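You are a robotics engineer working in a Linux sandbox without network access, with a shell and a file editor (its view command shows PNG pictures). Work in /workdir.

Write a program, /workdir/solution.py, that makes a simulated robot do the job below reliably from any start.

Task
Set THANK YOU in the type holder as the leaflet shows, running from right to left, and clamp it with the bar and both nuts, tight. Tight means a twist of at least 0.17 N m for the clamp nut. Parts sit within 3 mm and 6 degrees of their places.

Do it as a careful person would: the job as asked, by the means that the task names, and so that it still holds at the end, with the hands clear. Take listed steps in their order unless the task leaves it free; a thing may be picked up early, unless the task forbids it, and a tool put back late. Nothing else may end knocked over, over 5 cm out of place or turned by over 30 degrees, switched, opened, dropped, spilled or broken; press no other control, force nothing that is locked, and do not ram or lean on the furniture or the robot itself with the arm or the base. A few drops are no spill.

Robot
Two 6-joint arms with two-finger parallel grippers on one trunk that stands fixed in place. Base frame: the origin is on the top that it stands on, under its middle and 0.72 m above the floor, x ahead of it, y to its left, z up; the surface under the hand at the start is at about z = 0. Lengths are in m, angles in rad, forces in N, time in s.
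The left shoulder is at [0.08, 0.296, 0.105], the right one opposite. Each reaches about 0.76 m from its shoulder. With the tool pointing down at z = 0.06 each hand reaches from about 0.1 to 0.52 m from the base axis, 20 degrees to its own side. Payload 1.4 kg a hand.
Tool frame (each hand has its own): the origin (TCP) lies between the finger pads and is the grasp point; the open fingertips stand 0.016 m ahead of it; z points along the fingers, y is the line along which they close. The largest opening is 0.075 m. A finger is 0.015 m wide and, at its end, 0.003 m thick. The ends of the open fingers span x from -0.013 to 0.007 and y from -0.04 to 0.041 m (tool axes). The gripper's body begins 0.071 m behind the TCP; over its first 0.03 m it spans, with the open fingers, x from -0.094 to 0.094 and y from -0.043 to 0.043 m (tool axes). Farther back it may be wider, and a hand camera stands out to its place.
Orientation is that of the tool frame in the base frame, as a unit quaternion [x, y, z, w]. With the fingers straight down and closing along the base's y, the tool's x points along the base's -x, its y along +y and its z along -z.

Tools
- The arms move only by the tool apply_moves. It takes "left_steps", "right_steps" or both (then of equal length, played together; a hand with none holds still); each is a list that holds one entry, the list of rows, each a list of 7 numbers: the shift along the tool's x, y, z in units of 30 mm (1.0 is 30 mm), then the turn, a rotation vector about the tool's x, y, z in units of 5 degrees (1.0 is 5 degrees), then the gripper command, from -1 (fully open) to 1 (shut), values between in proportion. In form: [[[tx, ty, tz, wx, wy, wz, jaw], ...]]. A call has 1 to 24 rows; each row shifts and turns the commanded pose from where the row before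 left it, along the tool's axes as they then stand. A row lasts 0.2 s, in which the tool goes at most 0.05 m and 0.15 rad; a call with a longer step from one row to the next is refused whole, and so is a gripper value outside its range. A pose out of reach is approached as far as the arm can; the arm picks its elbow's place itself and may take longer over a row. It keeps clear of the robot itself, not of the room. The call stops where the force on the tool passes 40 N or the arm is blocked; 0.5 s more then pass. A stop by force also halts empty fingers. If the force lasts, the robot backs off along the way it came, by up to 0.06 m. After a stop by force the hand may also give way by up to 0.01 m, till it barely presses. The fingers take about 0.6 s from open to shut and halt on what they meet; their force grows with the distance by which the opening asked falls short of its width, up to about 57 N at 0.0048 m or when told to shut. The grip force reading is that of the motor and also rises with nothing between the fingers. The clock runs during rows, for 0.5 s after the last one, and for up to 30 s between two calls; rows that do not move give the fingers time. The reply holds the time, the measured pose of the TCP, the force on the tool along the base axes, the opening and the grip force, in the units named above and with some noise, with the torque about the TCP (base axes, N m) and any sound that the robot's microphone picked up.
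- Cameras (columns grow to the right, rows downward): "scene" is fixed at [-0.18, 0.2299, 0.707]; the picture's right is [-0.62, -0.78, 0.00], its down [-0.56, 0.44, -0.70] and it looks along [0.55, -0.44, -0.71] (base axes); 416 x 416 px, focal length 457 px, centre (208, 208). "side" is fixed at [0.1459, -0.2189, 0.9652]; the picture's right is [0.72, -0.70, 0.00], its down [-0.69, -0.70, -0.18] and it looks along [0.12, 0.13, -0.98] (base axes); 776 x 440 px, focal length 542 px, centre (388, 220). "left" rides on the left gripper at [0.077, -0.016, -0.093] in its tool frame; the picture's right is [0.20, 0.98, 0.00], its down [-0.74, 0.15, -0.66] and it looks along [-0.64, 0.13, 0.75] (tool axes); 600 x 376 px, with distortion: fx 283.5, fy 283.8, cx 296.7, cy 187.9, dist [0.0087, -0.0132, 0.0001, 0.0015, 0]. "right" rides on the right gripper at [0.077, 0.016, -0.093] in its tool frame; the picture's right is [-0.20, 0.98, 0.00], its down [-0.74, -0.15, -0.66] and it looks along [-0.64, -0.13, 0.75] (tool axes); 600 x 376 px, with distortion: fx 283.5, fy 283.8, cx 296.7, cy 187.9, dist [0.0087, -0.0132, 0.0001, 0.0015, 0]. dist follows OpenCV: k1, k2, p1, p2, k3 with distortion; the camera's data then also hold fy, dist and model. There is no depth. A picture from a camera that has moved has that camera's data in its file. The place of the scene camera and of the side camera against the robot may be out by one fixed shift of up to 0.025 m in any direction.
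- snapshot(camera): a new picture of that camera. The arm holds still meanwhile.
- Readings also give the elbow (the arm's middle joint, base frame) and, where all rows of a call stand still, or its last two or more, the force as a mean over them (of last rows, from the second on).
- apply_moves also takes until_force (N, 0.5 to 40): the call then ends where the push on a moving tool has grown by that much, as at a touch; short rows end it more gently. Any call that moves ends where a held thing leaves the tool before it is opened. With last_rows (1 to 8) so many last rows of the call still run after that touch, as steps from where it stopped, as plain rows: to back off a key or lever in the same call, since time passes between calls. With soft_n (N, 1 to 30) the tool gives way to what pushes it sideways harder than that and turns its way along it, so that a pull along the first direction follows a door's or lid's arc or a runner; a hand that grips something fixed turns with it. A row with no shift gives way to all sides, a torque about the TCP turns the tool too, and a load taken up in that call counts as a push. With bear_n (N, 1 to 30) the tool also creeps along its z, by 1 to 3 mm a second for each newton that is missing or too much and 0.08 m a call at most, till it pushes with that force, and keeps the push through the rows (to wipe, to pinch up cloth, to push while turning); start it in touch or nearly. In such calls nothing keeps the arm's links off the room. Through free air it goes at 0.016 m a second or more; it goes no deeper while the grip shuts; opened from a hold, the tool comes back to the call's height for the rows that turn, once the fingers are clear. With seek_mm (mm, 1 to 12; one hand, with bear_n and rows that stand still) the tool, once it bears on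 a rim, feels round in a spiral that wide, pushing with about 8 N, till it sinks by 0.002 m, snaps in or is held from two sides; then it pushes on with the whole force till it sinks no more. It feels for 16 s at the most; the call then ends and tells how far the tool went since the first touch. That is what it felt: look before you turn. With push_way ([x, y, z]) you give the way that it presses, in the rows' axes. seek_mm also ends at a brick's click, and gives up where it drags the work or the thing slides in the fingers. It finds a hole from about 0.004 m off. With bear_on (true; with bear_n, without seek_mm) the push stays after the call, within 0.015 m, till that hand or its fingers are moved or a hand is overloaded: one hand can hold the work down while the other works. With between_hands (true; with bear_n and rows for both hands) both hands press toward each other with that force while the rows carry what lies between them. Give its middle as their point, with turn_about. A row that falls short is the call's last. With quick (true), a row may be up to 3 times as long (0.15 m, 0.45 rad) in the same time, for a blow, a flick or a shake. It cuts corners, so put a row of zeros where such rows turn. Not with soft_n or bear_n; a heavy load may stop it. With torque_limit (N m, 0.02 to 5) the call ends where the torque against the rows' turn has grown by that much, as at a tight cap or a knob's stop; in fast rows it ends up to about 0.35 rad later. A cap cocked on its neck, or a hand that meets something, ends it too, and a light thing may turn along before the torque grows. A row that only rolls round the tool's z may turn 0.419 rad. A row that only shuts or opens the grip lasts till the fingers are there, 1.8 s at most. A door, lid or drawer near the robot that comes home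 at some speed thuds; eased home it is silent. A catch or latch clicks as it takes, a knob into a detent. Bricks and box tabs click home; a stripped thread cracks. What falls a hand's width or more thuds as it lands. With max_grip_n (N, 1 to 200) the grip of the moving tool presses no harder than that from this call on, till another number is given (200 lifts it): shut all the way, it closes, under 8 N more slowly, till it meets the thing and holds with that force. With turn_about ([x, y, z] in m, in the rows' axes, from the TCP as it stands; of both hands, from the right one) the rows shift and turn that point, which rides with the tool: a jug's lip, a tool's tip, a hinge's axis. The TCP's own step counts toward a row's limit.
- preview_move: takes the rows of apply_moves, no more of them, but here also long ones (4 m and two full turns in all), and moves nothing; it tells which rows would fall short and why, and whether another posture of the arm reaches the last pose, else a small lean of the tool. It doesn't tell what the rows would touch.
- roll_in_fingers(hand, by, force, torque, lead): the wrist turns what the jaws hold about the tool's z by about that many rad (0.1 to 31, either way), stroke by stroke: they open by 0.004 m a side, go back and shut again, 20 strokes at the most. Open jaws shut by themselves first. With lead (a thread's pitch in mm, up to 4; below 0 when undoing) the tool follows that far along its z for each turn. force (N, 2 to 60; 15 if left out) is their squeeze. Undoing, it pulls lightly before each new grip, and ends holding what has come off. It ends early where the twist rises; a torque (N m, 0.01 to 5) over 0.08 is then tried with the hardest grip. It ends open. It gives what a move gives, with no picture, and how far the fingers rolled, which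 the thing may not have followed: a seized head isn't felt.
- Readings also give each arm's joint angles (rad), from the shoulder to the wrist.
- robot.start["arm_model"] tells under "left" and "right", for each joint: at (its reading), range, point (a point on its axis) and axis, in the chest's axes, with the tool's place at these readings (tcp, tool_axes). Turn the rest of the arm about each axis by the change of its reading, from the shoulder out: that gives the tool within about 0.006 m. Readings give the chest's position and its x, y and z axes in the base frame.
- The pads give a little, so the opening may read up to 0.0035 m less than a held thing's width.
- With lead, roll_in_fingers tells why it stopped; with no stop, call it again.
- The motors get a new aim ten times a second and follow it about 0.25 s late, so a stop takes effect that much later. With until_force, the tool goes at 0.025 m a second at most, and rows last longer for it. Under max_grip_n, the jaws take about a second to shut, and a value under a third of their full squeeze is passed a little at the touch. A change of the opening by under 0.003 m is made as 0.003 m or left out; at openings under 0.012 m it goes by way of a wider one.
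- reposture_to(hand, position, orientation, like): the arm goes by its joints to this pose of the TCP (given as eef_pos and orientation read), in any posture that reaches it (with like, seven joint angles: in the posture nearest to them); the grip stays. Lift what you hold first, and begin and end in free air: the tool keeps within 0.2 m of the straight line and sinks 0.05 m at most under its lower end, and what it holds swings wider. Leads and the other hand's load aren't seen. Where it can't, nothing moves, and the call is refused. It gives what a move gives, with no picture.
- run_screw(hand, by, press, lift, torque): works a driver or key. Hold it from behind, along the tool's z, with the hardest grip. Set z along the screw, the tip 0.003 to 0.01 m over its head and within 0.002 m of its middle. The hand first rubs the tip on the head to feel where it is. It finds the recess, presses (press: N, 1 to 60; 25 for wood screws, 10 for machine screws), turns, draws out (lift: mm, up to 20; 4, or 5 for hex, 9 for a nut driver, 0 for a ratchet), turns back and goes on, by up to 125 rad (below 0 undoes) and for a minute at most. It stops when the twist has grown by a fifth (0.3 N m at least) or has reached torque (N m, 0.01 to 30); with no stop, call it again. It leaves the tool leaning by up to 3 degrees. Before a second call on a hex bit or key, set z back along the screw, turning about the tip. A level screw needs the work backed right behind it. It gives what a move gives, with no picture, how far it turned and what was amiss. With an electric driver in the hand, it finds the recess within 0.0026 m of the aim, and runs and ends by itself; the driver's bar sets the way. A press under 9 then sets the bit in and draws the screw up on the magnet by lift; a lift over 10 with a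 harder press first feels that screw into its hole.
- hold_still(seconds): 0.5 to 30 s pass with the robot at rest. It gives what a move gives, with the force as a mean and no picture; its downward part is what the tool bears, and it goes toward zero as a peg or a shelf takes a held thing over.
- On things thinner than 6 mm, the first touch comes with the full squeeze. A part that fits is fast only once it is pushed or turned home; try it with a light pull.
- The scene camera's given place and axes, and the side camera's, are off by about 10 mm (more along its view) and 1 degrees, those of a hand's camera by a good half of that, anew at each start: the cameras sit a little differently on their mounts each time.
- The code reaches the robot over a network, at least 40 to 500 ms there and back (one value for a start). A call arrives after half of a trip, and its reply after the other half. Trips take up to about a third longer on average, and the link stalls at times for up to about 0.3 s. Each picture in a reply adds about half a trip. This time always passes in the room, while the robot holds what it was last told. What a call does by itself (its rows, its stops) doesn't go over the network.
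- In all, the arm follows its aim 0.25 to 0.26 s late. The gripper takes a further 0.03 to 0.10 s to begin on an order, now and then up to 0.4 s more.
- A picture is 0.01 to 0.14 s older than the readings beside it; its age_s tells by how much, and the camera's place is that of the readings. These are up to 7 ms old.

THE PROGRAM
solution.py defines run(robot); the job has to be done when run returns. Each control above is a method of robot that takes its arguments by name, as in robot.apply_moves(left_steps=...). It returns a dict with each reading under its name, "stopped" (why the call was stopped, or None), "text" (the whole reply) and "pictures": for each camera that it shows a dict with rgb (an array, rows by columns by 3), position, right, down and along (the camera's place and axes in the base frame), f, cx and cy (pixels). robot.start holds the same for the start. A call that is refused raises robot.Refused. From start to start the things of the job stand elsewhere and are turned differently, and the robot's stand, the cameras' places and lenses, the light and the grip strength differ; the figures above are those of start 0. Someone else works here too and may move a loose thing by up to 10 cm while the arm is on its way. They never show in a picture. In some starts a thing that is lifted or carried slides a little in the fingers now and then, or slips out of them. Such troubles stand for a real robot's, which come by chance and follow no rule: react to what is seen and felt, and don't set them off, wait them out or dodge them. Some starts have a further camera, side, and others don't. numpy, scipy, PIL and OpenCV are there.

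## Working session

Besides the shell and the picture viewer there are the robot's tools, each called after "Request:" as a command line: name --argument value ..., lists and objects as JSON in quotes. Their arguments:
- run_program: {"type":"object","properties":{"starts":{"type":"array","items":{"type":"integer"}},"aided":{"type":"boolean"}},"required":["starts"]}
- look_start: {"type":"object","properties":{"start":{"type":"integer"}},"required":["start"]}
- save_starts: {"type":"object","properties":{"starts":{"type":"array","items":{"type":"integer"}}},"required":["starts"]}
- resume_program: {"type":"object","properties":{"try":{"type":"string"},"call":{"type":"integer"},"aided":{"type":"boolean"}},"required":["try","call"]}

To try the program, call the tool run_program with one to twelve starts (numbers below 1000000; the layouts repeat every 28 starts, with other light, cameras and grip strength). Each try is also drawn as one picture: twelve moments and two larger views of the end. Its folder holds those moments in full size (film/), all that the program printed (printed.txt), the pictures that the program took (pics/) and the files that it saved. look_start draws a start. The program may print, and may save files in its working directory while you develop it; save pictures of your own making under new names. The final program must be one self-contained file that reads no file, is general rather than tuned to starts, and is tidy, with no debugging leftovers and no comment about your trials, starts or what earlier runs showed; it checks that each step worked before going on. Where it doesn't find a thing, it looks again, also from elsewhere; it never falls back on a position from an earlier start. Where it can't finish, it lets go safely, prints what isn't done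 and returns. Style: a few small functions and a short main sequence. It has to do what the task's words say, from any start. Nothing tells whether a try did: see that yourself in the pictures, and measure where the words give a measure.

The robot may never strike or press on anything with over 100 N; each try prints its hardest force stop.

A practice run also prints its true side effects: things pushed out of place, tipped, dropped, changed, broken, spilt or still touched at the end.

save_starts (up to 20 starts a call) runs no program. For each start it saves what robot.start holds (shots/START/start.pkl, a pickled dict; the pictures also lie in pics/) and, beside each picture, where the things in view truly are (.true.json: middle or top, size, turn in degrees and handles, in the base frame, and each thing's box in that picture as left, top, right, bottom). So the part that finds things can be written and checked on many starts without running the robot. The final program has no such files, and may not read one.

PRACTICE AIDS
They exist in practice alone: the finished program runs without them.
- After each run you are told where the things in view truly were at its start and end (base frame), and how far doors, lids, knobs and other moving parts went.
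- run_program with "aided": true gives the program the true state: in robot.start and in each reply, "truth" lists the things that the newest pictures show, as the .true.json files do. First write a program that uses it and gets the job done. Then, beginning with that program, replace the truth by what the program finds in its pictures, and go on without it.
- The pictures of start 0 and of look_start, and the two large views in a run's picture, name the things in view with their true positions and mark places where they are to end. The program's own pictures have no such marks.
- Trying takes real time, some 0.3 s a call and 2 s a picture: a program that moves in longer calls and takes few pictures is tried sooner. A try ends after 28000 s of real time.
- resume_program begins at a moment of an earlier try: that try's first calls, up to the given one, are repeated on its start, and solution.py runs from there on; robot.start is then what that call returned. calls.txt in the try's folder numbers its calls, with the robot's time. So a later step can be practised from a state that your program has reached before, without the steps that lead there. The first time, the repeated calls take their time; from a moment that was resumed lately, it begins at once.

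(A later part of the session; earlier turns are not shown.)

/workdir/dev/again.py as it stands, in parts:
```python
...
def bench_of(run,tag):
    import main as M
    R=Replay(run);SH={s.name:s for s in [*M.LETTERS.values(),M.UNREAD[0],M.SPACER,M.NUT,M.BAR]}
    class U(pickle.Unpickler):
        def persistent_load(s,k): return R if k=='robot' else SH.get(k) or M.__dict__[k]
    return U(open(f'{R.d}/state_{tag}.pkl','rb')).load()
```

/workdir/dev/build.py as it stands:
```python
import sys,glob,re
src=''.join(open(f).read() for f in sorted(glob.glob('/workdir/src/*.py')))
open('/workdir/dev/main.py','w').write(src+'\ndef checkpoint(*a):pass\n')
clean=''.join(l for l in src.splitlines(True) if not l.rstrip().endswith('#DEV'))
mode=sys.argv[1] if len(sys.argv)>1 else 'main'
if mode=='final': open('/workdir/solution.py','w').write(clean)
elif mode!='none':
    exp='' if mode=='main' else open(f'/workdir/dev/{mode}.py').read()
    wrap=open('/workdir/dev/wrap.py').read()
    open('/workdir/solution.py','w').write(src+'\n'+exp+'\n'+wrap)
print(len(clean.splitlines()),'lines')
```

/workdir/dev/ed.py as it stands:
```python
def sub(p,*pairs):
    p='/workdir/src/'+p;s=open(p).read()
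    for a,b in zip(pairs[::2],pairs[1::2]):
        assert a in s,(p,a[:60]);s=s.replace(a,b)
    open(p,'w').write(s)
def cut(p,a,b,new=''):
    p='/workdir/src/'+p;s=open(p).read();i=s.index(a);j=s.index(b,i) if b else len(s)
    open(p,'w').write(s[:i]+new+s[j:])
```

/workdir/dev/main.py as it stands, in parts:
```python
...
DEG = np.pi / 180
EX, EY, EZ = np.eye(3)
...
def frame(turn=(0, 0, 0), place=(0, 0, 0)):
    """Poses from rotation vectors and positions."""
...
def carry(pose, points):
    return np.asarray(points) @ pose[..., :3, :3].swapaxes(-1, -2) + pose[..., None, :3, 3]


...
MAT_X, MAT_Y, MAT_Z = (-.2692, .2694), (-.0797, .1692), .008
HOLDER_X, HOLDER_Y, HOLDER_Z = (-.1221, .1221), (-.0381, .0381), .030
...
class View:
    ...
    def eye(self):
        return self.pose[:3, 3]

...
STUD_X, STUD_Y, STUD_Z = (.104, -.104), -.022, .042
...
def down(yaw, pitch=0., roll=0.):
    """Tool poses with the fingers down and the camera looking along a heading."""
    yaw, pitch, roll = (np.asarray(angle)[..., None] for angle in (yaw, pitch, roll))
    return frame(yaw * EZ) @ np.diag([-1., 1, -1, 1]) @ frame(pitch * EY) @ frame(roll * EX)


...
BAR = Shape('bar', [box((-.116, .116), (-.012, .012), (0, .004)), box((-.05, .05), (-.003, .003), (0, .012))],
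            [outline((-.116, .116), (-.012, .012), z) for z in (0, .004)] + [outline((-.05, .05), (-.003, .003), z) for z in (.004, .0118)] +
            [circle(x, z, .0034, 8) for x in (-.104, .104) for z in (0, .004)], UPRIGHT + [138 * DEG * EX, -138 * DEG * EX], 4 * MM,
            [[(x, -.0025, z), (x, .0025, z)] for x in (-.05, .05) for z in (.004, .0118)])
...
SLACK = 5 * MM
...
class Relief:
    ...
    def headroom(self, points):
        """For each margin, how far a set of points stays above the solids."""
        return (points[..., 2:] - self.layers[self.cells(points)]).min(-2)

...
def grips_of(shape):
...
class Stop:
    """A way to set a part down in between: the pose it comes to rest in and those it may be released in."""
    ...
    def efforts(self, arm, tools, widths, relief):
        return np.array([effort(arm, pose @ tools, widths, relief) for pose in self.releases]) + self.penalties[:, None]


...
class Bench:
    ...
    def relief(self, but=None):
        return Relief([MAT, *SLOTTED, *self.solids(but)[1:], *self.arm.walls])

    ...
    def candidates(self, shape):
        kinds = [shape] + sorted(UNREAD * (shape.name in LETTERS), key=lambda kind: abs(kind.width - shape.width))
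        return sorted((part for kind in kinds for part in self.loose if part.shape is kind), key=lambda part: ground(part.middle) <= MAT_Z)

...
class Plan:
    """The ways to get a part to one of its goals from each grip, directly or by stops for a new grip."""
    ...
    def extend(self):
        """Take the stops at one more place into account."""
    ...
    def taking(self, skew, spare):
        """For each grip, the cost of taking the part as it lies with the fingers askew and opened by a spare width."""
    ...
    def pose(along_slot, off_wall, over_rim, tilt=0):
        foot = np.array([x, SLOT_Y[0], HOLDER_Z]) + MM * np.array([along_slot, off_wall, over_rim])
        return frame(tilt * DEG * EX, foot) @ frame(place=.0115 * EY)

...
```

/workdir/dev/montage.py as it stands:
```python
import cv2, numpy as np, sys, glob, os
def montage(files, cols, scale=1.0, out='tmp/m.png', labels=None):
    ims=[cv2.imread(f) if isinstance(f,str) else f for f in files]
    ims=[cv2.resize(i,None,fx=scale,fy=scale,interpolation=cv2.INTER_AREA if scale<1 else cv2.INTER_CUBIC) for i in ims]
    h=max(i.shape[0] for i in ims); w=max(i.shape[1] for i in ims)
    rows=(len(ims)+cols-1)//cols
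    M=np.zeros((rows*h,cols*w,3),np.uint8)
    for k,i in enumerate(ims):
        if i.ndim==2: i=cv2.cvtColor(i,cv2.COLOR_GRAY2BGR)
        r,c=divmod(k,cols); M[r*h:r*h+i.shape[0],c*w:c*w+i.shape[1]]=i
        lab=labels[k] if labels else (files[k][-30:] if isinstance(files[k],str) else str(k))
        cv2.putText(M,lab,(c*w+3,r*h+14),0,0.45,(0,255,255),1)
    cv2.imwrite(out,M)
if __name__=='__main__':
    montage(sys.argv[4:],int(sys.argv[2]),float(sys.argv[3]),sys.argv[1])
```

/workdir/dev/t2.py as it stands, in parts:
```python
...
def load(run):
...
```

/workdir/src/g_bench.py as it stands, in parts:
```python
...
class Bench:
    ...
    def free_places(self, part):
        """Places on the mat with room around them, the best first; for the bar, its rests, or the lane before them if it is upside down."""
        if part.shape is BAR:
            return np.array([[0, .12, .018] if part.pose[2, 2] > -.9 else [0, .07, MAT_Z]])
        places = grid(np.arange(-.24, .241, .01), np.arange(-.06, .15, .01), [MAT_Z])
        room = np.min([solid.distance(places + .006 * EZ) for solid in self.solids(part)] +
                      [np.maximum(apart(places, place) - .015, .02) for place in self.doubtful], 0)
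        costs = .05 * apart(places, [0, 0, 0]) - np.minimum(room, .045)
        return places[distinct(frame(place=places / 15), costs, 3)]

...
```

```bash
cd /workdir; cat src/h_hands.py src/i_job.py
```

```text
# ---------------------------------------------------------------- picking and placing

ROUGHLY, CLOSELY = MM * np.array([[2.5, 2.5, 3, 30, 30, 30], [1.2, 1.2, 1, 25, 25, 25]])
FIRM, SLID, TURNED = MM * np.array([[.8, .3, .1, 10, 12, 10], [.2, .3, 2, 10, 80, 10], [1, .5, .7, 30, 80, 30]])
SLANTS = DEG * np.array([0 * EX, *sorted(grid([0, 15, -15, 30, -30], [0], [0, 20, -20]), key=np.linalg.norm)])
SKEWS = frame(SLANTS, PINCH) @ frame(place=-PINCH)  # where room is short, the fingers open less or come askew
SPARES = np.r_[2 * SLACK, SLACK, SLACK + .02 * np.linalg.norm(SLANTS[2:], axis=1)]
PENALTIES = np.r_[0, 3.3, 4 + 10 * np.linalg.norm(SLANTS[2:], axis=1)]


def check_hold(bench):
    """Look at the held part and correct the tool's pose on it, allowing for a slide in the fingers."""
    arm, shape, pose = bench.arm, bench.held.shape, inv(bench.grip)
    view = copy.copy(look(arm))
    view.pose = view.mount

    def fit(across, outward, pitches, spread):
        steps = grid(across, [0], outward, [0], pitches, [0]) * np.repeat([MM, DEG], 3)
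        return refine(shape, frame(steps[:, 3:], steps[:, :3] + PINCH) @ shifted(pose, -PINCH), [view], [], spread, (3, 2))[0]

    kept, across = (fit(shifts, [0], [0], FIRM) for shifts in ([-.8, 0, .8], np.arange(-6, 7, 1.5)))
    moved = likeliest([across, fit([0], range(-4, 9, 2), range(-18, 19, 9), SLID)])
    scores = round(kept.score), round(moved.score), 'MOVED' * int(moved.score > 1.45 * kept.score + 3)  #DEV
    if moved.score > 1.45 * kept.score + 3:
        found = refine(shape, moved.pose[None], [view], [], TURNED)[0]
    else:
        found = across if across.score > kept.score + 4 else kept
    print('hold', shape.name, gap(found.pose, pose) * np.repeat([1000, 57.3], 3), *scores[:2], round(found.support, 2), arm.width, scores[2])  #DEV
    if arm.width < 0 or found.support < .3:
        raise Trouble(f'the {shape.name} is not in the hand')
    bench.grip = inv(found.pose)


def grasp(bench, part, aims, openings, grips, widths):
    """Pick a part up at the first of some aims that the arm gets to. The fingers centre it and square it to the grip."""
    arm = bench.arm
    arm.opening = openings[0]
    try:
        chosen = approach(arm, part.pose @ aims, HOVER)
    except Trouble:
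        bench.spoilt += 2 * list(part.pose @ aims)
        raise
    aim, arm.opening = aims[chosen], openings[chosen]
    bench.spoilt.append(part.pose @ aim)
    for height, leeway in ((.012, ROUGHLY), (0, CLOSELY)):
        if not bench.sight(part, [look(arm)]):
            raise Trouble(f'the {part.shape.name} is not where it was')
        arm.reach(lifted(part.pose @ aim, height), leeway)
    error = gap(inv(part.pose @ aim) @ arm.tool, np.eye(4)) * [1, 0, 1, 0, 1, 0]
    arm.grip(0)
    bench.loose.remove(part)
    bench.held, bench.grip = part, grips[chosen] @ frame(error[3:], error[:3])
    arm.follow(shifted(arm.tool, HOVER * EZ))
    print('grasp', chosen, round(widths[chosen] * 1000, 1), arm.width * 1000)  #DEV
    check_hold(bench)
    if not -3.5 * MM < arm.width - widths[chosen] < 1.5 * MM:
        raise Trouble(f'the {part.shape.name} is askew in the hand')
    bench.spoilt.pop()


def carry_over(bench, poses, height):
    """Bring the held part to a height over the first of some poses that the arm gets to; gives its index."""
    return approach(bench.arm, poses @ bench.grip, height, [carry(inv(bench.grip), bench.held.shape.corners)])


def let_go(bench, pose, slack=4 * MM):
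    """Relax the arm, open the fingers a little and draw them off the part, which is left at a pose."""
    bench.arm.jump(bench.arm.joints)
    bench.arm.grip(bench.arm.width + 2 * slack)
    part = bench.release(pose)
    bench.arm.follow(lifted(bench.arm.tool, HOVER))
    return part


class Plan:
    """The ways to get a part to one of its goals from each grip, directly or by stops for a new grip."""

    def __init__(self, bench, part, goals):
        self.bench, self.part, self.goals = bench, part, goals
        self.grips, self.widths, self.holds = grips_of(part.shape)
        self.relief, self.places, self.stops, self.efforts = bench.relief(part), list(bench.free_places(part)), [], []
        self.onward = self.final = self.finishing(self.grips, self.widths, 1.5 * MM).min(0)

    def finishing(self, grips, widths, margin):
        """For each goal and grip, the effort of bringing the part into all of the goal's poses."""
        arm, fit = self.bench.arm, fit_for_work(self.part.shape, grips, margin, bool(self.bench.placed))
        costs, relief = np.full((len(self.goals), len(grips)), np.inf), Relief(arm.walls)
        costs[:, fit] = np.max([[effort(arm, pose @ grips[fit], widths[fit], relief) for pose in goal] for goal in self.goals], 1)
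        return costs + 5 * grips[:, 0, 2] ** 2

    def extend(self):
        """Take the stops at one more place into account."""
        shape, place = self.part.shape, self.places.pop(0)
        upward = self.part.pose[2, 2]
        rests = shape.rests[:1 if upward > .7 or place[2] > MAT_Z else 4 if upward > -.3 else 6]
        yaws = {BAR: (0, 180), NUT: range(0, 360, 60)}.get(shape, range(0, 360, 30))
        self.stops += [Stop(shape, rest, yaw * DEG, place) for rest in rests for yaw in yaws]
        self.efforts += [stop.efforts(self.bench.arm, self.grips, self.widths, self.relief) for stop in self.stops[len(self.efforts):]]
        self.onward = weigh_stops(self.stops, self.efforts, self.holds, self.final)

    def taking(self, skew, spare):
        """For each grip, the cost of taking the part as it lies with the fingers askew and opened by a spare width."""
        aims = self.grips @ skew
        costs = effort(self.bench.arm, self.part.pose @ aims, self.widths + spare - 2 * SLACK, self.relief) + self.holds
        for i in np.flatnonzero(np.isfinite(costs)):
            costs[i] += 0 if clear_of(self.part.shape.solids, aims[i, None], self.widths[i] + spare) > MM else np.inf
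        for tool in self.bench.spoilt:
            costs += 3 * np.exp(-np.sum((gap(self.part.pose @ aims, tool) / np.repeat([.01, .25], 3)) ** 2, 1))
        return costs

    def first_grips(self, directly):
        """The best ways to take the part: the tool's aims and openings, and the grips and widths that result."""
        taking = []
        for penalty, skew, spare in zip(PENALTIES, SKEWS, SPARES):
            if penalty < np.min(taking, initial=np.inf) + 3:
                taking.append(self.taking(skew, spare) + penalty)
        while self.places and np.isfinite(taking).any() and (taking + self.onward).min() > (14 if self.stops else 5.5 * directly):
            self.extend()
        costs, aims = (taking + self.onward).ravel(), (self.grips @ SKEWS[:len(taking), None]).reshape(-1, 4, 4)
        best = distinct(aims, costs, 20)
        if not best:
            raise Trouble(f'there is no way to grip the {self.part.shape.name}')
        ways, grips = np.divmod(best, len(self.grips))
        print('plan', self.part.shape.name, len(self.stops), costs.min().round(1), 'way', ways[0], len(taking), np.ravel(taking)[best[0]].round(1), 'tool z', (self.part.pose @ aims[best[0]])[:3, 2], aims[best[0]][:3, 3] * 1000)  #DEV
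        return aims[best], self.widths[grips] + SPARES[ways], self.grips[grips], self.widths[grips]

    def next_stops(self):
        """The best poses to release the held part in, and those that it comes to rest in."""
        arm, costs = self.bench.arm, []
        while True:
            costs += [stop.efforts(arm, self.bench.grip[None], np.array([arm.width]), self.relief)[:, 0] for stop in self.stops[len(costs):]]
            totals = np.array([cost + min(stop.rest, 50) for stop, each in zip(self.stops, costs) for cost in each])
            if not self.places or totals.min(initial=np.inf) < 14:
                break
            self.extend()
        poses = np.array([(release, stop.pose) for stop in self.stops for release in stop.releases])
        return poses[distinct(poses[:, 0], totals, 8)].swapaxes(0, 1)


def set_down(bench, plan):
    """Put the held part down where it can be gripped better."""
    arm, (releases, rests) = bench.arm, plan.next_stops()
    best = carry_over(bench, releases, .02)
    print('set_down', best, releases[best][:3, 3] * 1000, releases[best][:3, 2], (releases[best] @ bench.grip)[:3, 2])  #DEV
    with contextlib.suppress(Trouble):
        check_hold(bench)
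    arm.reach(shifted(releases[best], .005 * EZ) @ bench.grip, ROUGHLY)
    if gap(bench.carried, releases[best])[2] > .01:
        bench.doubtful.append(releases[best][:3, 3])
        raise Trouble('something is in the way')
    arm.follow(shifted(releases[best], -2 * MM * EZ) @ bench.grip)
    let_go(bench, rests[best])


def fetch(bench, shape, goals):
    """Get a part into the hand so that it can be put at one of the goals, regripping as needed.

    A goal is a list of poses that the part has to take. Gives the first pose of the goal chosen.
    """
    bench.goals = goals
    for _ in range(7):
        part = bench.find(shape)
        plan = Plan(bench, part, goals)
        grasp(bench, part, *plan.first_grips(part.shape is shape))
        costs = plan.finishing(bench.grip[None], np.array([bench.arm.width]), 0)[:, 0]
        if part.shape is shape and costs.min() < min([np.inf] + [stop.rest + 2 for stop in plan.stops]):
            return goals[costs.argmin(), 0]
        set_down(bench, plan)
    raise Trouble(f'the {shape.name} could not be gripped well')


def rise(arm):
    with contextlib.suppress(Trouble):
        arm.swing(raised(arm, arm.joints), free=False, pace=.4)


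def recover(bench):
    """After a mishap, put down what is in the hand, or note where it was lost, and get the hand clear."""
    arm, part = bench.arm, bench.held
    for _ in range(3):
        if bench.held and arm.width > 0:
            rise(arm)
            with contextlib.suppress(Trouble):
                set_down(bench, Plan(bench, part, bench.goals))
    if arm.opening == 0:
        arm.grip(max(arm.width, .02) + 2 * SLACK)
    if bench.held:
        place = bench.carried[:3, 3]
        bench.release(grounded(part.shape, bench.carried, np.r_[place[:2], ground(place)]))
    rise(arm)


def attempt(step, bench, *arguments):
    """Do a step, starting it anew after a mishap, and with a fresh survey after several."""
    for tries_left in range(7, -1, -1):
        try:
            if tries_left in (4, 1):
                bench.survey()
            return step(bench, *arguments)
        except (Trouble, ValueError, IndexError) as trouble:
            print(f'{step.__name__}: {trouble}')
            if not isinstance(trouble, Trouble): import traceback; print(traceback.format_exc())  #DEV
            recover(bench)
            if not tries_left:
                raise Failure(trouble) from trouble


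# ---------------------------------------------------------------- the job

ROW_X = SLOT_X[1] - np.cumsum([shape.width for shape in ROW]) + [shape.width / 2 for shape in ROW]
SEATED_Z = HOLDER_Z + .004
OFF_NUT = 2 * NUT_RADIUS + 2 * SLACK
TWIST = .26


def seat_type(bench, index):
    """Tip a type into the slot foot first, square it on the wall, and push it up to its neighbour."""
    arm, x = bench.arm, ROW_X[index]
    goal = fetch(bench, ROW[index], frame([[0 * EX, 15 * DEG * EX]], [x, np.mean(SLOT_Y), SLOT_Z]))

    def pose(along_slot, off_wall, over_rim, tilt=0):
        foot = np.array([x, SLOT_Y[0], HOLDER_Z]) + MM * np.array([along_slot, off_wall, over_rim])
        return frame(tilt * DEG * EX, foot) @ frame(place=.0115 * EY)

    def move(*steps):
        for step in steps:
            arm.follow(pose(*step) @ bench.grip)
            print(' step', step, gap(arm.tool, pose(*step) @ bench.grip) * np.repeat([1000, 57.3], 3), arm.reading('ft_force'))  #DEV

    side = 1 if index == len(ROW) - 1 else -6
    carry_over(bench, pose(-6, 3, 3, 12)[None], .015)
    for _ in range(6):
        check_hold(bench)
        arm.reach(pose(-6, 3, 3, 12) @ bench.grip, CLOSELY)
        check_hold(bench)
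        move(*[(2, 3, 3, 12)] * (side > 0), (side, 3, -4, 12), (side, -7, -5, 10), (side, -7, -6, -2), (side, -4, -9, -1))
        if bench.carried[2, 3] < HOLDER_Z - .004:
            break
        print('RETRY')  #DEV
        move((side, 0, 8))
    else:
        raise Trouble(f'the {ROW[index].name} does not go into the slot')
    move((3, 0, -8), (0, 0, -11))
    part = let_go(bench, goal)

    def sits(views):
        return bench.sight(part, views) and np.all(np.abs(gap(part.pose, pose(-1, 0, -9))) < [.003, .002, .002, .09, .09, .09])

    if not (sits([look(arm)]) or sits(bench.close_views(part))):
        raise Trouble(f'the {part.shape.name} does not sit in the slot')
    bench.accept(part)


def peck(bench, entry, leeway, depth):
    """Hover over the pose at which a hole meets its stud, then sink on the shoulder alone, which keeps the aim.

    Gives the pose that the held part gets to.
    """
    arm = bench.arm
    arm.follow(shifted(entry, .007 * EZ) @ bench.grip)
    check_hold(bench)
    tool = entry @ bench.grip
    posture = arm.postures(tool)
    upward = np.eye(6)[1] / arm.slopes(posture)[1, 2]
    arm.reach(arm.tool_at(posture + .004 * upward), leeway, 6)
    arm.swing(arm.posture + (tool[2, 3] - depth - arm.tool[2, 3]) * upward, free=False, pace=.1)
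    check_hold(bench)
    print('peck', gap(bench.carried, entry) * np.repeat([1000, 57.3], 3))  #DEV
    return bench.carried


def dithers(count):
    """Small shifts on a widening spiral, for tries after the first ones."""
    turns = np.maximum(0, np.arange(count) - 2)
    return .5 * MM * np.sqrt(turns)[:, None] * heading(2.4 * turns)


def lay_bar(bench):
    """Lower the bar over both studs."""
    goal = fetch(bench, BAR, frame(np.outer([0, np.pi], EZ), [0, STUD_Y, HOLDER_Z])[:, None])
    entry = shifted(goal, (STUD_Z - HOLDER_Z) * EZ)
    carry_over(bench, entry[None], .018)
    for shift in dithers(14):
        pose = peck(bench, shifted(entry, shift), MM * np.array([.8, .8, 2.5, 20, 10, 7]), .007)
        if carry(pose, np.outer(STUD_X, EX))[:, 2].max() < STUD_Z - .003:
            break
    else:
        raise Trouble('the bar does not go over the studs')
    bench.arm.follow(shifted(goal, -MM * EZ) @ bench.grip)
    let_go(bench, goal, 3 * MM)
    bar = bench.find(BAR)
    if np.abs(carry(bar.pose, BAR.corners) - carry(goal, BAR.corners)).max() > 2.5 * MM:
        raise Trouble('the bar does not lie on the holder')
    bar.pose = goal
    bench.accept(bar)


def nut_height(views, x):
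    """How high the nut on a stud is."""
    seeds = frame(place=grid([x], [STUD_Y], np.arange(SEATED_Z, STUD_Z, MM)))
    nut = refine(NUT, seeds, views, [], [.0003, .0003, .002, .01, .01, .1])[0]
    print('nut', nut.pose[:3, 3] * 1000, round(nut.support, 2))  #DEV
    if nut.support < .5:
        raise Trouble('the nut is not on its stud')
    return nut.pose[2, 3]


def ring(arm, x, height):
    """The postures, in clockwise order, in which the fingers hold a nut on a stud."""
    joints, room = arm.solve(shifted(down(np.arange(0, 360, 7.5) * DEG), [x, STUD_Y, height + .019]))
    joints = joints[room > .15]
    return joints[np.argsort(joints[:, 5])]


def wind_to(arm, x, height, index):
    """Turn the open hand about a nut to one of its postures, a little raised to clear the bar."""
    goal, postures = ring(arm, x, height)[index], ring(arm, x, height + 3 * MM)
    now, then = (np.abs(postures[:, 5] - joints[5]).argmin() for joints in (arm.joints, goal))
    arm.swing(*postures[np.linspace(now, then, abs(now - then) + 1).astype(int)])


def spin(arm, x, height):
    """Turn a nut through one stroke with a grip so light that it slips once the nut is seated."""
    arm.reach(arm.tool_at(ring(arm, x, height)[0]), CLOSELY)
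    arm.grip(0, 10)
    with contextlib.suppress(Trouble):
        arm.swing(*ring(arm, x, max(SEATED_Z, height - .6 * MM))[1:], free=False)
    arm.grip(OFF_NUT)


def tighten(arm, x):
    """Turn a seated nut with the full grip; gives the twist beyond what the same turn takes with open fingers."""
    postures = ring(arm, x, SEATED_Z)
    first = np.abs(postures[:, 5] + 20 * DEG).argmin()

    def twists(lift, limits):
        for posture, limit in zip(postures[first + 1:], limits):
            arm.follow(shifted(arm.tool_at(posture), lift * EZ))
            yield arm.reading('wrist_torque')[2]
            print(' twist', arm.reading('wrist_torque'), limit, arm.reading('ft_force'), [k for k in arm.reply if 'sound' in k])  #DEV
            if arm.reading('wrist_torque')[2] > limit:
                return

    wind_to(arm, x, SEATED_Z, first)
    idle = np.array(list(twists(3 * MM, [np.inf] * 7)))
    wind_to(arm, x, SEATED_Z, first)
    look(arm)
    arm.reach(arm.tool_at(postures[first]), CLOSELY)
    arm.grip(0)
    twist = max(loaded - empty for loaded, empty in zip(twists(0, idle + TWIST), idle))
    arm.grip(OFF_NUT)
    return twist


def put_nut(bench, x):
    """Set a nut on a stud. It is on when the camera sees it in line with where the thread begins."""
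    arm, thread = bench.arm, np.array([x, STUD_Y, STUD_Z - 2 * MM])
    goal = fetch(bench, NUT, frame(np.outer(np.arange(0, 360, 30) * DEG, EZ), [x, STUD_Y, STUD_Z])[:, None])
    carry_over(bench, goal[None], .015)
    for tries, shift in enumerate(dithers(10)):
        miss = peck(bench, shifted(goal, shift), MM * np.array([.7, .7, 2.5, 25, 25, 100]), .005)[:3, 3] - thread
        print('off line', np.cross(miss, unit(thread - (arm.tool @ arm.mount)[:3, 3])) * 1000)  #DEV
        if np.linalg.norm(np.cross(miss, unit(thread - (arm.tool @ arm.mount)[:3, 3]))) < (.75 + .05 * tries) * MM:
            break
    else:
        raise Trouble('the nut does not go on its stud')
    arm.grip(OFF_NUT)
    bench.accept(bench.release(goal))


def return_to(bench, nut):
    """Bring the open hand back to a nut that was left on a stud; one that is gone counts as loose again."""
    arm, x, views = bench.arm, nut.middle[0], bench.close_views(nut)
    bench.placed.remove(nut)
    bench.loose.insert(0, nut)
    height = nut_height(views, x)
    bench.accept(nut)
    arm.opening = OFF_NUT
    approach(arm, arm.tool_at(ring(arm, x, height)), HOVER)


def clamp(bench, x):
    """Put a nut on a stud, unless one is there, run it down and tighten it."""
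    arm = bench.arm
    if apart(bench.placed[-1].middle, [x, STUD_Y, 0]) < .01:
        return_to(bench, bench.placed[-1])
    else:
        put_nut(bench, x)
    height = nut_height([look(arm)], x)
    for _ in range(18):
        wind_to(arm, x, height, 0)
        height = nut_height([look(arm)], x)
        spin(arm, x, height)
        if height < SEATED_Z + .4 * MM and tighten(arm, x) > .8 * TWIST:
            bench.placed[-1].pose = frame(place=[x, STUD_Y, SEATED_Z])
            return rise(arm)
    raise Trouble('the nut does not get tight')


def retire(arm):
    """Take the open hand well away from the work."""
    with contextlib.suppress(Trouble):
        rise(arm)
        approach(arm, shifted(down(np.array([90, 45, 135]) * DEG), [.1, -.05, .16]), 0)


def run(robot):
    steps = [(f'the {shape.name} at place {index + 1} from the right', seat_type, index) for index, shape in enumerate(ROW)]
    steps += [('the bar', lay_bar), ('the right nut', clamp, STUD_X[0]), ('the left nut', clamp, STUD_X[1])]
    try:
        arm, views = prepare(robot)
        bench = Bench(arm)
        try:
            attempt(Bench.survey, bench, views)
            while steps:
                checkpoint(bench, 14 - len(steps))  #DEV
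                attempt(steps[0][1], bench, *steps[0][2:])
                steps.pop(0)
        finally:
            retire(arm)
        print('THANK YOU is set and clamped.')
    except Failure as failure:
        print(f'Stopped, as {failure}. Not done: {", ".join(step[0] for step in steps)}.')
```

```bash
cd /workdir/dev; python3 build.py none; grep -n "BAR = " -A4 ../src/e_parts.py; sed -n 10,50p ../src/e_parts.py; cat > k11.py <<'E'
from again import *
from main import *
np.set_printoptions(suppress=True,linewidth=200,precision=2)
goals=frame(np.outer([0, np.pi], EZ), [0, STUD_Y, HOLDER_Z])[:, None]
G,W,H=grips_of(BAR);print(Counter(W.round(4)))
print(BAR.rests[:,:3,2])
for run in ('042_start184',):
 for P in (pickle.load(open('../tmp/bar184.pkl','rb')),frame(np.pi*EX,[0,.12,.022])):
  print(P)
  b=bench_of(run,11);arm=b.arm;part=b.candidates(BAR)[0];part.pose=P
  p=Plan(b,part,goals)
  t=p.taking(np.eye(4),2*SLACK);print('taking',Counter(W[np.isfinite(t)].round(4)),t.min())
  p.extend()
  for s,e in zip(p.stops,p.efforts):print(s.pose[:3,2],s.rest,Counter(W[np.isfinite(e[0])].round(4)),Counter(W[np.isfinite(e.min(0))].round(4)))
E
OMP_NUM_THREADS=1 timeout 550 python3 k11.py
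```

```text
1953 lines
61:BAR = Shape('bar', [box((-.116, .116), (-.012, .012), (0, .004)), box((-.05, .05), (-.003, .003), (0, .012))],
62-            [outline((-.116, .116), (-.012, .012), z) for z in (0, .004)] + [outline((-.05, .05), (-.003, .003), z) for z in (.004, .0118)] +
63-            [circle(x, z, .0034, 8) for x in (-.104, .104) for z in (0, .004)], UPRIGHT + [138 * DEG * EX, -138 * DEG * EX], 4 * MM,
64-            [[(x, -.0025, z), (x, .0025, z)] for x in (-.05, .05) for z in (.004, .0118)])
65-
STROKES = dict(T=[[(-1, 1), (1, 1)], [(0, 1), (0, -1)]], H=[[(-1, -1), (-1, 1)], [(1, -1), (1, 1)], [(-1, 0), (1, 0)]],
               A=[[(-1, -1), (0, 1), (1, -1)], [(-.6, -.35), (.6, -.35)]], N=[[(-1, 1), (-1, -1), (1, 1), (1, -1)]],
               K=[[(1, -1), (1, 1)], [(-1, 1), (1, -.2)], [(-1, -1), (.35, .15)]], O=[arc(0, 0, 1, 1)],
               Y=[[(-1, 1), (0, 0), (1, 1)], [(0, 0), (0, -1)]], U=[[(-1, 1), *arc(0, -.28, 1, .72, (180, 360)), (1, 1)]])
FACE = grid(np.arange(-6, 6.1, .75), np.arange(-5.25, 10.6, .75), [22.3]) * MM
UPRIGHT, ON_SIDE, ON_END = [np.zeros(3)], [90 * DEG * EY, -90 * DEG * EY], [-90 * DEG * EX, 180 * DEG * EY, 114 * DEG * EX]


class Shape:
    """A part's solids, its edges and the turns in which it can rest. The origin is under its middle."""

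    def __init__(self, name, solids, lines, rests, step=2 * MM, marks=()):
        self.name, self.solids, self.rests = name, solids, frame(rests)
        self.edges, self.step = np.vstack([along(lines, step), *[along([line], .6 * MM) for line in marks]]), step
        self.corners = np.vstack([solid.corners for solid in solids])
        self.skin = thinned(np.vstack([skin(solid, .005) for solid in solids]), .005)
        self.middle = EZ * self.corners[:, 2].max() / 2

    def shown(self, poses, view):
        """Which edge points the part itself doesn't hide."""
        eye = carry(inv(poses), view.eye[None])[..., 0, :]
        return ~np.any([solid.hides(self.edges[:, 0], eye, -.2 * MM) for solid in self.solids], 0)


def circle(x, z, radius, corners=16):
    return heading(np.linspace(0, 2 * np.pi, corners + 1)) * radius + [x, 0, z]


def type_shape(name, width, height):
    half, foot = width / 2, 9.2
    profile = [(-11.5, 0), (11.5, 0), (11.5, height), (-6.5, height), (-6.5, foot), (-11.5, foot), (-11.5, 0)]
    lines = [[(x, y, max(z, .6)) for y, z in profile] for x in (-half, half)]
    lines += list(np.swapaxes(lines, 0, 1)[:-1])
    solids = [Solid(MM * grid((-half, half), y, z)) for y, z in (((-6.5, 11.5), (0, height)), ((-11.5, 11.5), (0, foot)))]
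    image = np.zeros((300, 300), np.uint8)
    for stroke in STROKES.get(name, ()):
        cv2.polylines(image, [((np.array(stroke) * (half - 2.4, 6.35) + (15, 17.6)) * 10).round().astype(np.int32)], False, 1, 29)
    for contour in cv2.findContours(image, cv2.RETR_LIST, cv2.CHAIN_APPROX_NONE)[0]:
        lines.append([(x / 10 - 15, y / 10 - 15, 22.3) for x, y in (*contour[::16, 0], contour[0, 0])])
    shape = Shape(name, solids, [np.array(line) * MM for line in lines], UPRIGHT + ON_SIDE + ON_END)
    shape.width, shape.height = width * MM, height * MM
Counter({np.float64(0.004): 360, np.float64(0.006): 170, np.float64(0.019): 140, np.float64(0.0192): 120, np.float64(0.0191): 100, np.float64(0.024): 90, np.float64(0.0184): 60})
[[ 0.    0.    1.  ]
 [ 0.   -0.67 -0.74]
 [ 0.    0.67 -0.74]]
[[-1.    0.02  0.   -0.  ]
 [ 0.02  1.   -0.    0.07]
 [-0.   -0.   -1.    0.02]
 [ 0.    0.    0.    1.  ]]
taking Counter({np.float64(0.024): 68}) 0.006105064467509792
[0. 0. 1.] 4.333333333333333 Counter({np.float64(0.006): 139}) Counter({np.float64(0.006): 143, np.float64(0.019): 129, np.float64(0.0192): 120, np.float64(0.0191): 93, np.float64(0.004): 87, np.float64(0.0184): 60})
[0. 0. 1.] 4.333333333333333 Counter({np.float64(0.006): 139}) Counter({np.float64(0.006): 143, np.float64(0.019): 129, np.float64(0.0192): 120, np.float64(0.0191): 93, np.float64(0.004): 87, np.float64(0.0184): 60})
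[ 0.   -0.67 -0.74] inf Counter() Counter({np.float64(0.004): 162, np.float64(0.024): 69})
[ 0.    0.67 -0.74] inf Counter() Counter({np.float64(0.004): 159, np.float64(0.024): 69})
[ 0.    0.67 -0.74] inf Counter() Counter({np.float64(0.004): 159, np.float64(0.024): 69})
[-0.   -0.67 -0.74] inf Counter() Counter({np.float64(0.004): 162, np.float64(0.024): 69})
[[ 1.    0.    0.    0.  ]
 [ 0.   -1.   -0.    0.12]
 [ 0.    0.   -1.    0.02]
 [ 0.    0.    0.    1.  ]]
taking Counter({np.float64(0.024): 66}) 3.6739403974420594e-16
[0. 0. 1.] 4.333333333333333 Counter({np.float64(0.006): 139}) Counter({np.float64(0.006): 143, np.float64(0.019): 129, np.float64(0.0192): 120, np.float64(0.0191): 93, np.float64(0.004): 87, np.float64(0.0184): 60})
[0. 0. 1.] 4.333333333333333 Counter({np.float64(0.006): 139}) Counter({np.float64(0.006): 143, np.float64(0.019): 129, np.float64(0.0192): 120, np.float64(0.0191): 93, np.float64(0.004): 87, np.float64(0.0184): 60})
[ 0.   -0.67 -0.74] inf Counter() Counter({np.float64(0.004): 162, np.float64(0.024): 69})
[ 0.    0.67 -0.74] inf Counter() Counter({np.float64(0.004): 159, np.float64(0.024): 69})
[ 0.    0.67 -0.74] inf Counter() Counter({np.float64(0.004): 159, np.float64(0.024): 69})
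[-0.   -0.67 -0.74] inf Counter() Counter({np.float64(0.004): 162, np.float64(0.024): 69})
```

```bash
cd /workdir/dev; cat > k11.py <<'E'
from again import *
from main import *
np.set_printoptions(suppress=True,linewidth=200,precision=2)
goals=frame(np.outer([0, np.pi], EZ), [0, STUD_Y, HOLDER_Z])[:, None]
G,W,H=grips_of(BAR)
for run in ('042_start184','042_start181','042_start193'):
  b=bench_of(run,11);arm=b.arm;part=b.candidates(BAR)[0];part.pose=pickle.load(open('../tmp/bar184.pkl','rb'))
  print(run,[(p.shape.name,p.middle) for p in b.loose])
  p=Plan(b,part,goals)
  for place,yaw in (([.2,.045,MAT_Z],90),([-.2,.045,MAT_Z],90),([0,-.062,MAT_Z],0),([0,-.12,0],0)):
    for rest in BAR.rests[1:]:
      s=Stop(BAR,rest,yaw*DEG,np.array(place));e=s.efforts(arm,G,W,p.relief)
      print(place,s.pose[:3,2],dict(Counter(W[np.isfinite(e[0])].round(4).tolist())),e[0].min().round(1),dict(Counter(W[np.isfinite(e.min(0))].round(4).tolist())),p.relief.headroom(carry(s.pose,BAR.skin))*1000)
E
OMP_NUM_THREADS=1 timeout 550 python3 k11.py
```

```text
042_start184 [('bar', array([-0.  ,  0.07,  0.01])), ('nut', array([-0.18,  0.14,  0.01])), ('nut', array([0.13, 0.13, 0.01])), ('spacer', array([-0.19,  0.25,  0.01]))]
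[0.2, 0.045, 0.008] [ 0.67 -0.   -0.74] {} inf {0.024: 27, 0.004: 47, 0.0191: 5} [-0. -0. -0. -0.]
[0.2, 0.045, 0.008] [-0.67  0.   -0.74] {0.004: 14} 3.2 {0.024: 27, 0.004: 62, 0.019: 4, 0.0192: 3, 0.0191: 18} [-0. -0. -0. -0.]
[-0.2, 0.045, 0.008] [ 0.67 -0.   -0.74] {0.004: 12} 3.2 {0.024: 28, 0.004: 58, 0.019: 4, 0.0192: 3, 0.0191: 17} [-0. -0. -0. -0.]
[-0.2, 0.045, 0.008] [-0.67  0.   -0.74] {0.004: 2} 3.9 {0.024: 28, 0.004: 54} [-6.69 -6.7  -7.12 -7.53]
[0, -0.062, 0.008] [ 0.   -0.67 -0.74] {0.004: 82} 3.2 {0.024: 44, 0.004: 156, 0.019: 6, 0.0192: 19, 0.0191: 42} [-0. -0. -0. -0.]
[0, -0.062, 0.008] [ 0.    0.67 -0.74] {} inf {0.024: 44, 0.004: 156} [-0. -0. -0. -0.]
[0, -0.12, 0] [ 0.   -0.67 -0.74] {0.004: 22} 3.2 {0.024: 69, 0.004: 162, 0.019: 4, 0.0192: 6, 0.0191: 21} [0. 0. 0. 0.]
[0, -0.12, 0] [ 0.    0.67 -0.74] {} inf {0.024: 69, 0.004: 164} [0. 0. 0. 0.]
042_start181 [('bar', array([-0.  ,  0.07,  0.01])), ('nut', array([0.17, 0.18, 0.01])), ('nut', array([-0.15,  0.17,  0.01]))]
[0.2, 0.045, 0.008] [ 0.67 -0.   -0.74] {} inf {0.024: 28, 0.004: 50} [-0. -0. -0. -0.]
[0.2, 0.045, 0.008] [-0.67  0.   -0.74] {0.004: 14} 3.2 {0.024: 28, 0.004: 66, 0.019: 4, 0.0192: 3, 0.0191: 18} [-0. -0. -0. -0.]
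[-0.2, 0.045, 0.008] [ 0.67 -0.   -0.74] {0.004: 10} 3.2 {0.024: 30, 0.004: 59, 0.019: 4, 0.0192: 3, 0.0191: 18} [-0. -0. -0. -0.]
[-0.2, 0.045, 0.008] [-0.67  0.   -0.74] {0.004: 10} 3.8 {0.024: 30, 0.004: 58, 0.0191: 10} [-0. -0. -0. -0.]
[0, -0.062, 0.008] [ 0.   -0.67 -0.74] {0.004: 36} 3.2 {0.024: 40, 0.004: 139, 0.019: 10, 0.0192: 10, 0.0191: 31} [-0. -0. -0. -0.]
[0, -0.062, 0.008] [ 0.    0.67 -0.74] {} inf {0.024: 40, 0.004: 136} [-0. -0. -0. -0.]
[0, -0.12, 0] [ 0.   -0.67 -0.74] {0.004: 12} 3.2 {0.024: 58, 0.004: 130, 0.019: 2, 0.0192: 5, 0.0191: 19} [0. 0. 0. 0.]
[0, -0.12, 0] [ 0.    0.67 -0.74] {} inf {0.024: 58, 0.004: 140} [0. 0. 0. 0.]
042_start193 [('bar', array([-0.  ,  0.07,  0.01])), ('nut', array([0.18, 0.13, 0.01])), ('nut', array([-0.18,  0.14,  0.01]))]
[0.2, 0.045, 0.008] [ 0.67 -0.   -0.74] {0.004: 10} 4.5 {0.024: 28, 0.004: 54, 0.0191: 5} [-7.81 -7.82 -7.89 -7.95]
[0.2, 0.045, 0.008] [-0.67  0.   -0.74] {0.004: 14} 3.2 {0.024: 28, 0.004: 64, 0.019: 4, 0.0192: 3, 0.0191: 18} [-0. -0. -0. -0.]
[-0.2, 0.045, 0.008] [ 0.67 -0.   -0.74] {0.004: 14} 3.2 {0.024: 27, 0.004: 64, 0.019: 4, 0.0192: 3, 0.0191: 18} [-0. -0. -0. -0.]
[-0.2, 0.045, 0.008] [-0.67  0.   -0.74] {0.004: 2} 4.0 {0.024: 27, 0.004: 54} [-6.77 -6.77 -7.18 -7.58]
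[0, -0.062, 0.008] [ 0.   -0.67 -0.74] {0.004: 78} 3.2 {0.024: 43, 0.004: 161, 0.019: 4, 0.0192: 20, 0.0191: 42} [-0. -0. -0. -0.]
[0, -0.062, 0.008] [ 0.    0.67 -0.74] {} inf {0.024: 43, 0.004: 159} [-0. -0. -0. -0.]
[0, -0.12, 0] [ 0.   -0.67 -0.74] {0.004: 16} 3.9 {0.024: 72, 0.004: 164, 0.019: 2, 0.0192: 4, 0.0191: 16} [0. 0. 0. 0.]
[0, -0.12, 0] [ 0.    0.67 -0.74] {} inf {0.024: 72, 0.004: 170} [0. 0. 0. 0.]
```

```bash
cd /workdir/dev; python3 - <<'E'
from ed import *
sub('g_bench.py','''"""Places on the mat with room around them, the best first; for the bar, its rests, or the lane before them if it is upside down."""''','''"""Places with room around them, the best first. The bar goes on its rests, or before the holder if it lies on its back."""''',
 '[0, .07, MAT_Z]','[0, -.062, MAT_Z]')
E
python3 build.py none; OMP_NUM_THREADS=1 timeout 550 python3 k10.py
```

```text
1953 lines
plan bar 6 21.1 way 0 1 0.0 tool z [ 0. -0. -1.] [40.  0. -9.]
   width 0.024
   release bar z [ 0.    0.21 -0.98] tool z [ 0.    0.21 -0.98] rest [ 0.   -0.67 -0.74]
plan bar 2 11.7 way 0 2 3.2 tool z [ 0.    0.74 -0.67] [40. 21.  2.]
   width 0.004
   release bar z [0.   0.81 0.59] tool z [ 0.    0.59 -0.81] rest [0. 0. 1.]
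plan bar 0 0.4 way 0 2 0.4 tool z [ 0.  0. -1.] [ 0.   0.  21.6]
   width 0.006
plan bar 6 21.0 way 0 1 0.0 tool z [ 0. -0. -1.] [20.  0. -9.]
   width 0.024
   release bar z [ 0.    0.21 -0.98] tool z [ 0.    0.21 -0.98] rest [ 0.   -0.67 -0.74]
plan bar 2 11.7 way 0 2 3.2 tool z [ 0.    0.74 -0.67] [40. 21.  2.]
   width 0.004
   release bar z [0.   0.81 0.59] tool z [ 0.    0.59 -0.81] rest [0. 0. 1.]
plan bar 0 0.4 way 0 2 0.4 tool z [ 0.  0. -1.] [ 0.   0.  21.6]
   width 0.006
plan bar 6 22.1 way 0 1 0.0 tool z [ 0. -0. -1.] [40.  0. -9.]
   width 0.024
   release bar z [ 0.    0.21 -0.98] tool z [ 0.    0.21 -0.98] rest [-0.   -0.67 -0.74]
plan bar 2 11.6 way 0 2 3.2 tool z [ 0.    0.74 -0.67] [-40. -21.   2.]
   width 0.004
   release bar z [0.   0.81 0.59] tool z [-0.    0.59 -0.81] rest [0. 0. 1.]
plan bar 0 0.3 way 0 2 0.3 tool z [ 0.  0. -1.] [ 0.   0.  21.6]
   width 0.006
plan bar 6 22.1 way 0 1 0.0 tool z [ 0. -0. -1.] [-40.  -0.  -9.]
   width 0.024
   release bar z [ 0.    0.21 -0.98] tool z [ 0.    0.21 -0.98] rest [-0.   -0.67 -0.74]
plan bar 2 11.6 way 0 2 3.2 tool z [ 0.    0.74 -0.67] [-40. -21.   2.]
   width 0.004
   release bar z [0.   0.81 0.59] tool z [-0.    0.59 -0.81] rest [0. 0. 1.]
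plan bar 0 0.3 way 0 2 0.3 tool z [ 0.  0. -1.] [ 0.   0.  21.6]
   width 0.006
```

```bash
cd /workdir/dev; python3 build.py main; cp -r ../src ../tmp/src_bak10; cat ../solution.py | head -40; df -h /workdir | tail -1
```

```text
1953 lines
"""Set THANK YOU in the type holder and clamp it with the bar and both nuts.

All poses are 4x4 matrices in the holder's frame: the origin lies on the table under the
holder's middle, x runs to the right along the slot, y away from the robot, z up. The hand
camera is located against the mat and the holder in every picture, which also calibrates
the arm; parts are found by fitting their edges.
"""
import contextlib
import copy
import functools
import itertools
from collections import Counter

import cv2
import numpy as np
from scipy.linalg import hadamard
from scipy.spatial import ConvexHull
from scipy.spatial.transform import Rotation

MM = 0.001
DEG = np.pi / 180
EX, EY, EZ = np.eye(3)


class Failure(Exception):
    """The job can't be finished."""


class Trouble(Failure):
    """A step did not work out, but may be tried again."""


class Short(Trouble):
    """A move ended where the arm would have met the robot or left its range."""


# ---------------------------------------------------------------- poses and solids

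def unit(v):
    return v / (np.linalg.norm(v, axis=-1, keepdims=True) + 1e-12)
/dev/vda        252G  6.7G   75G   9% /
```

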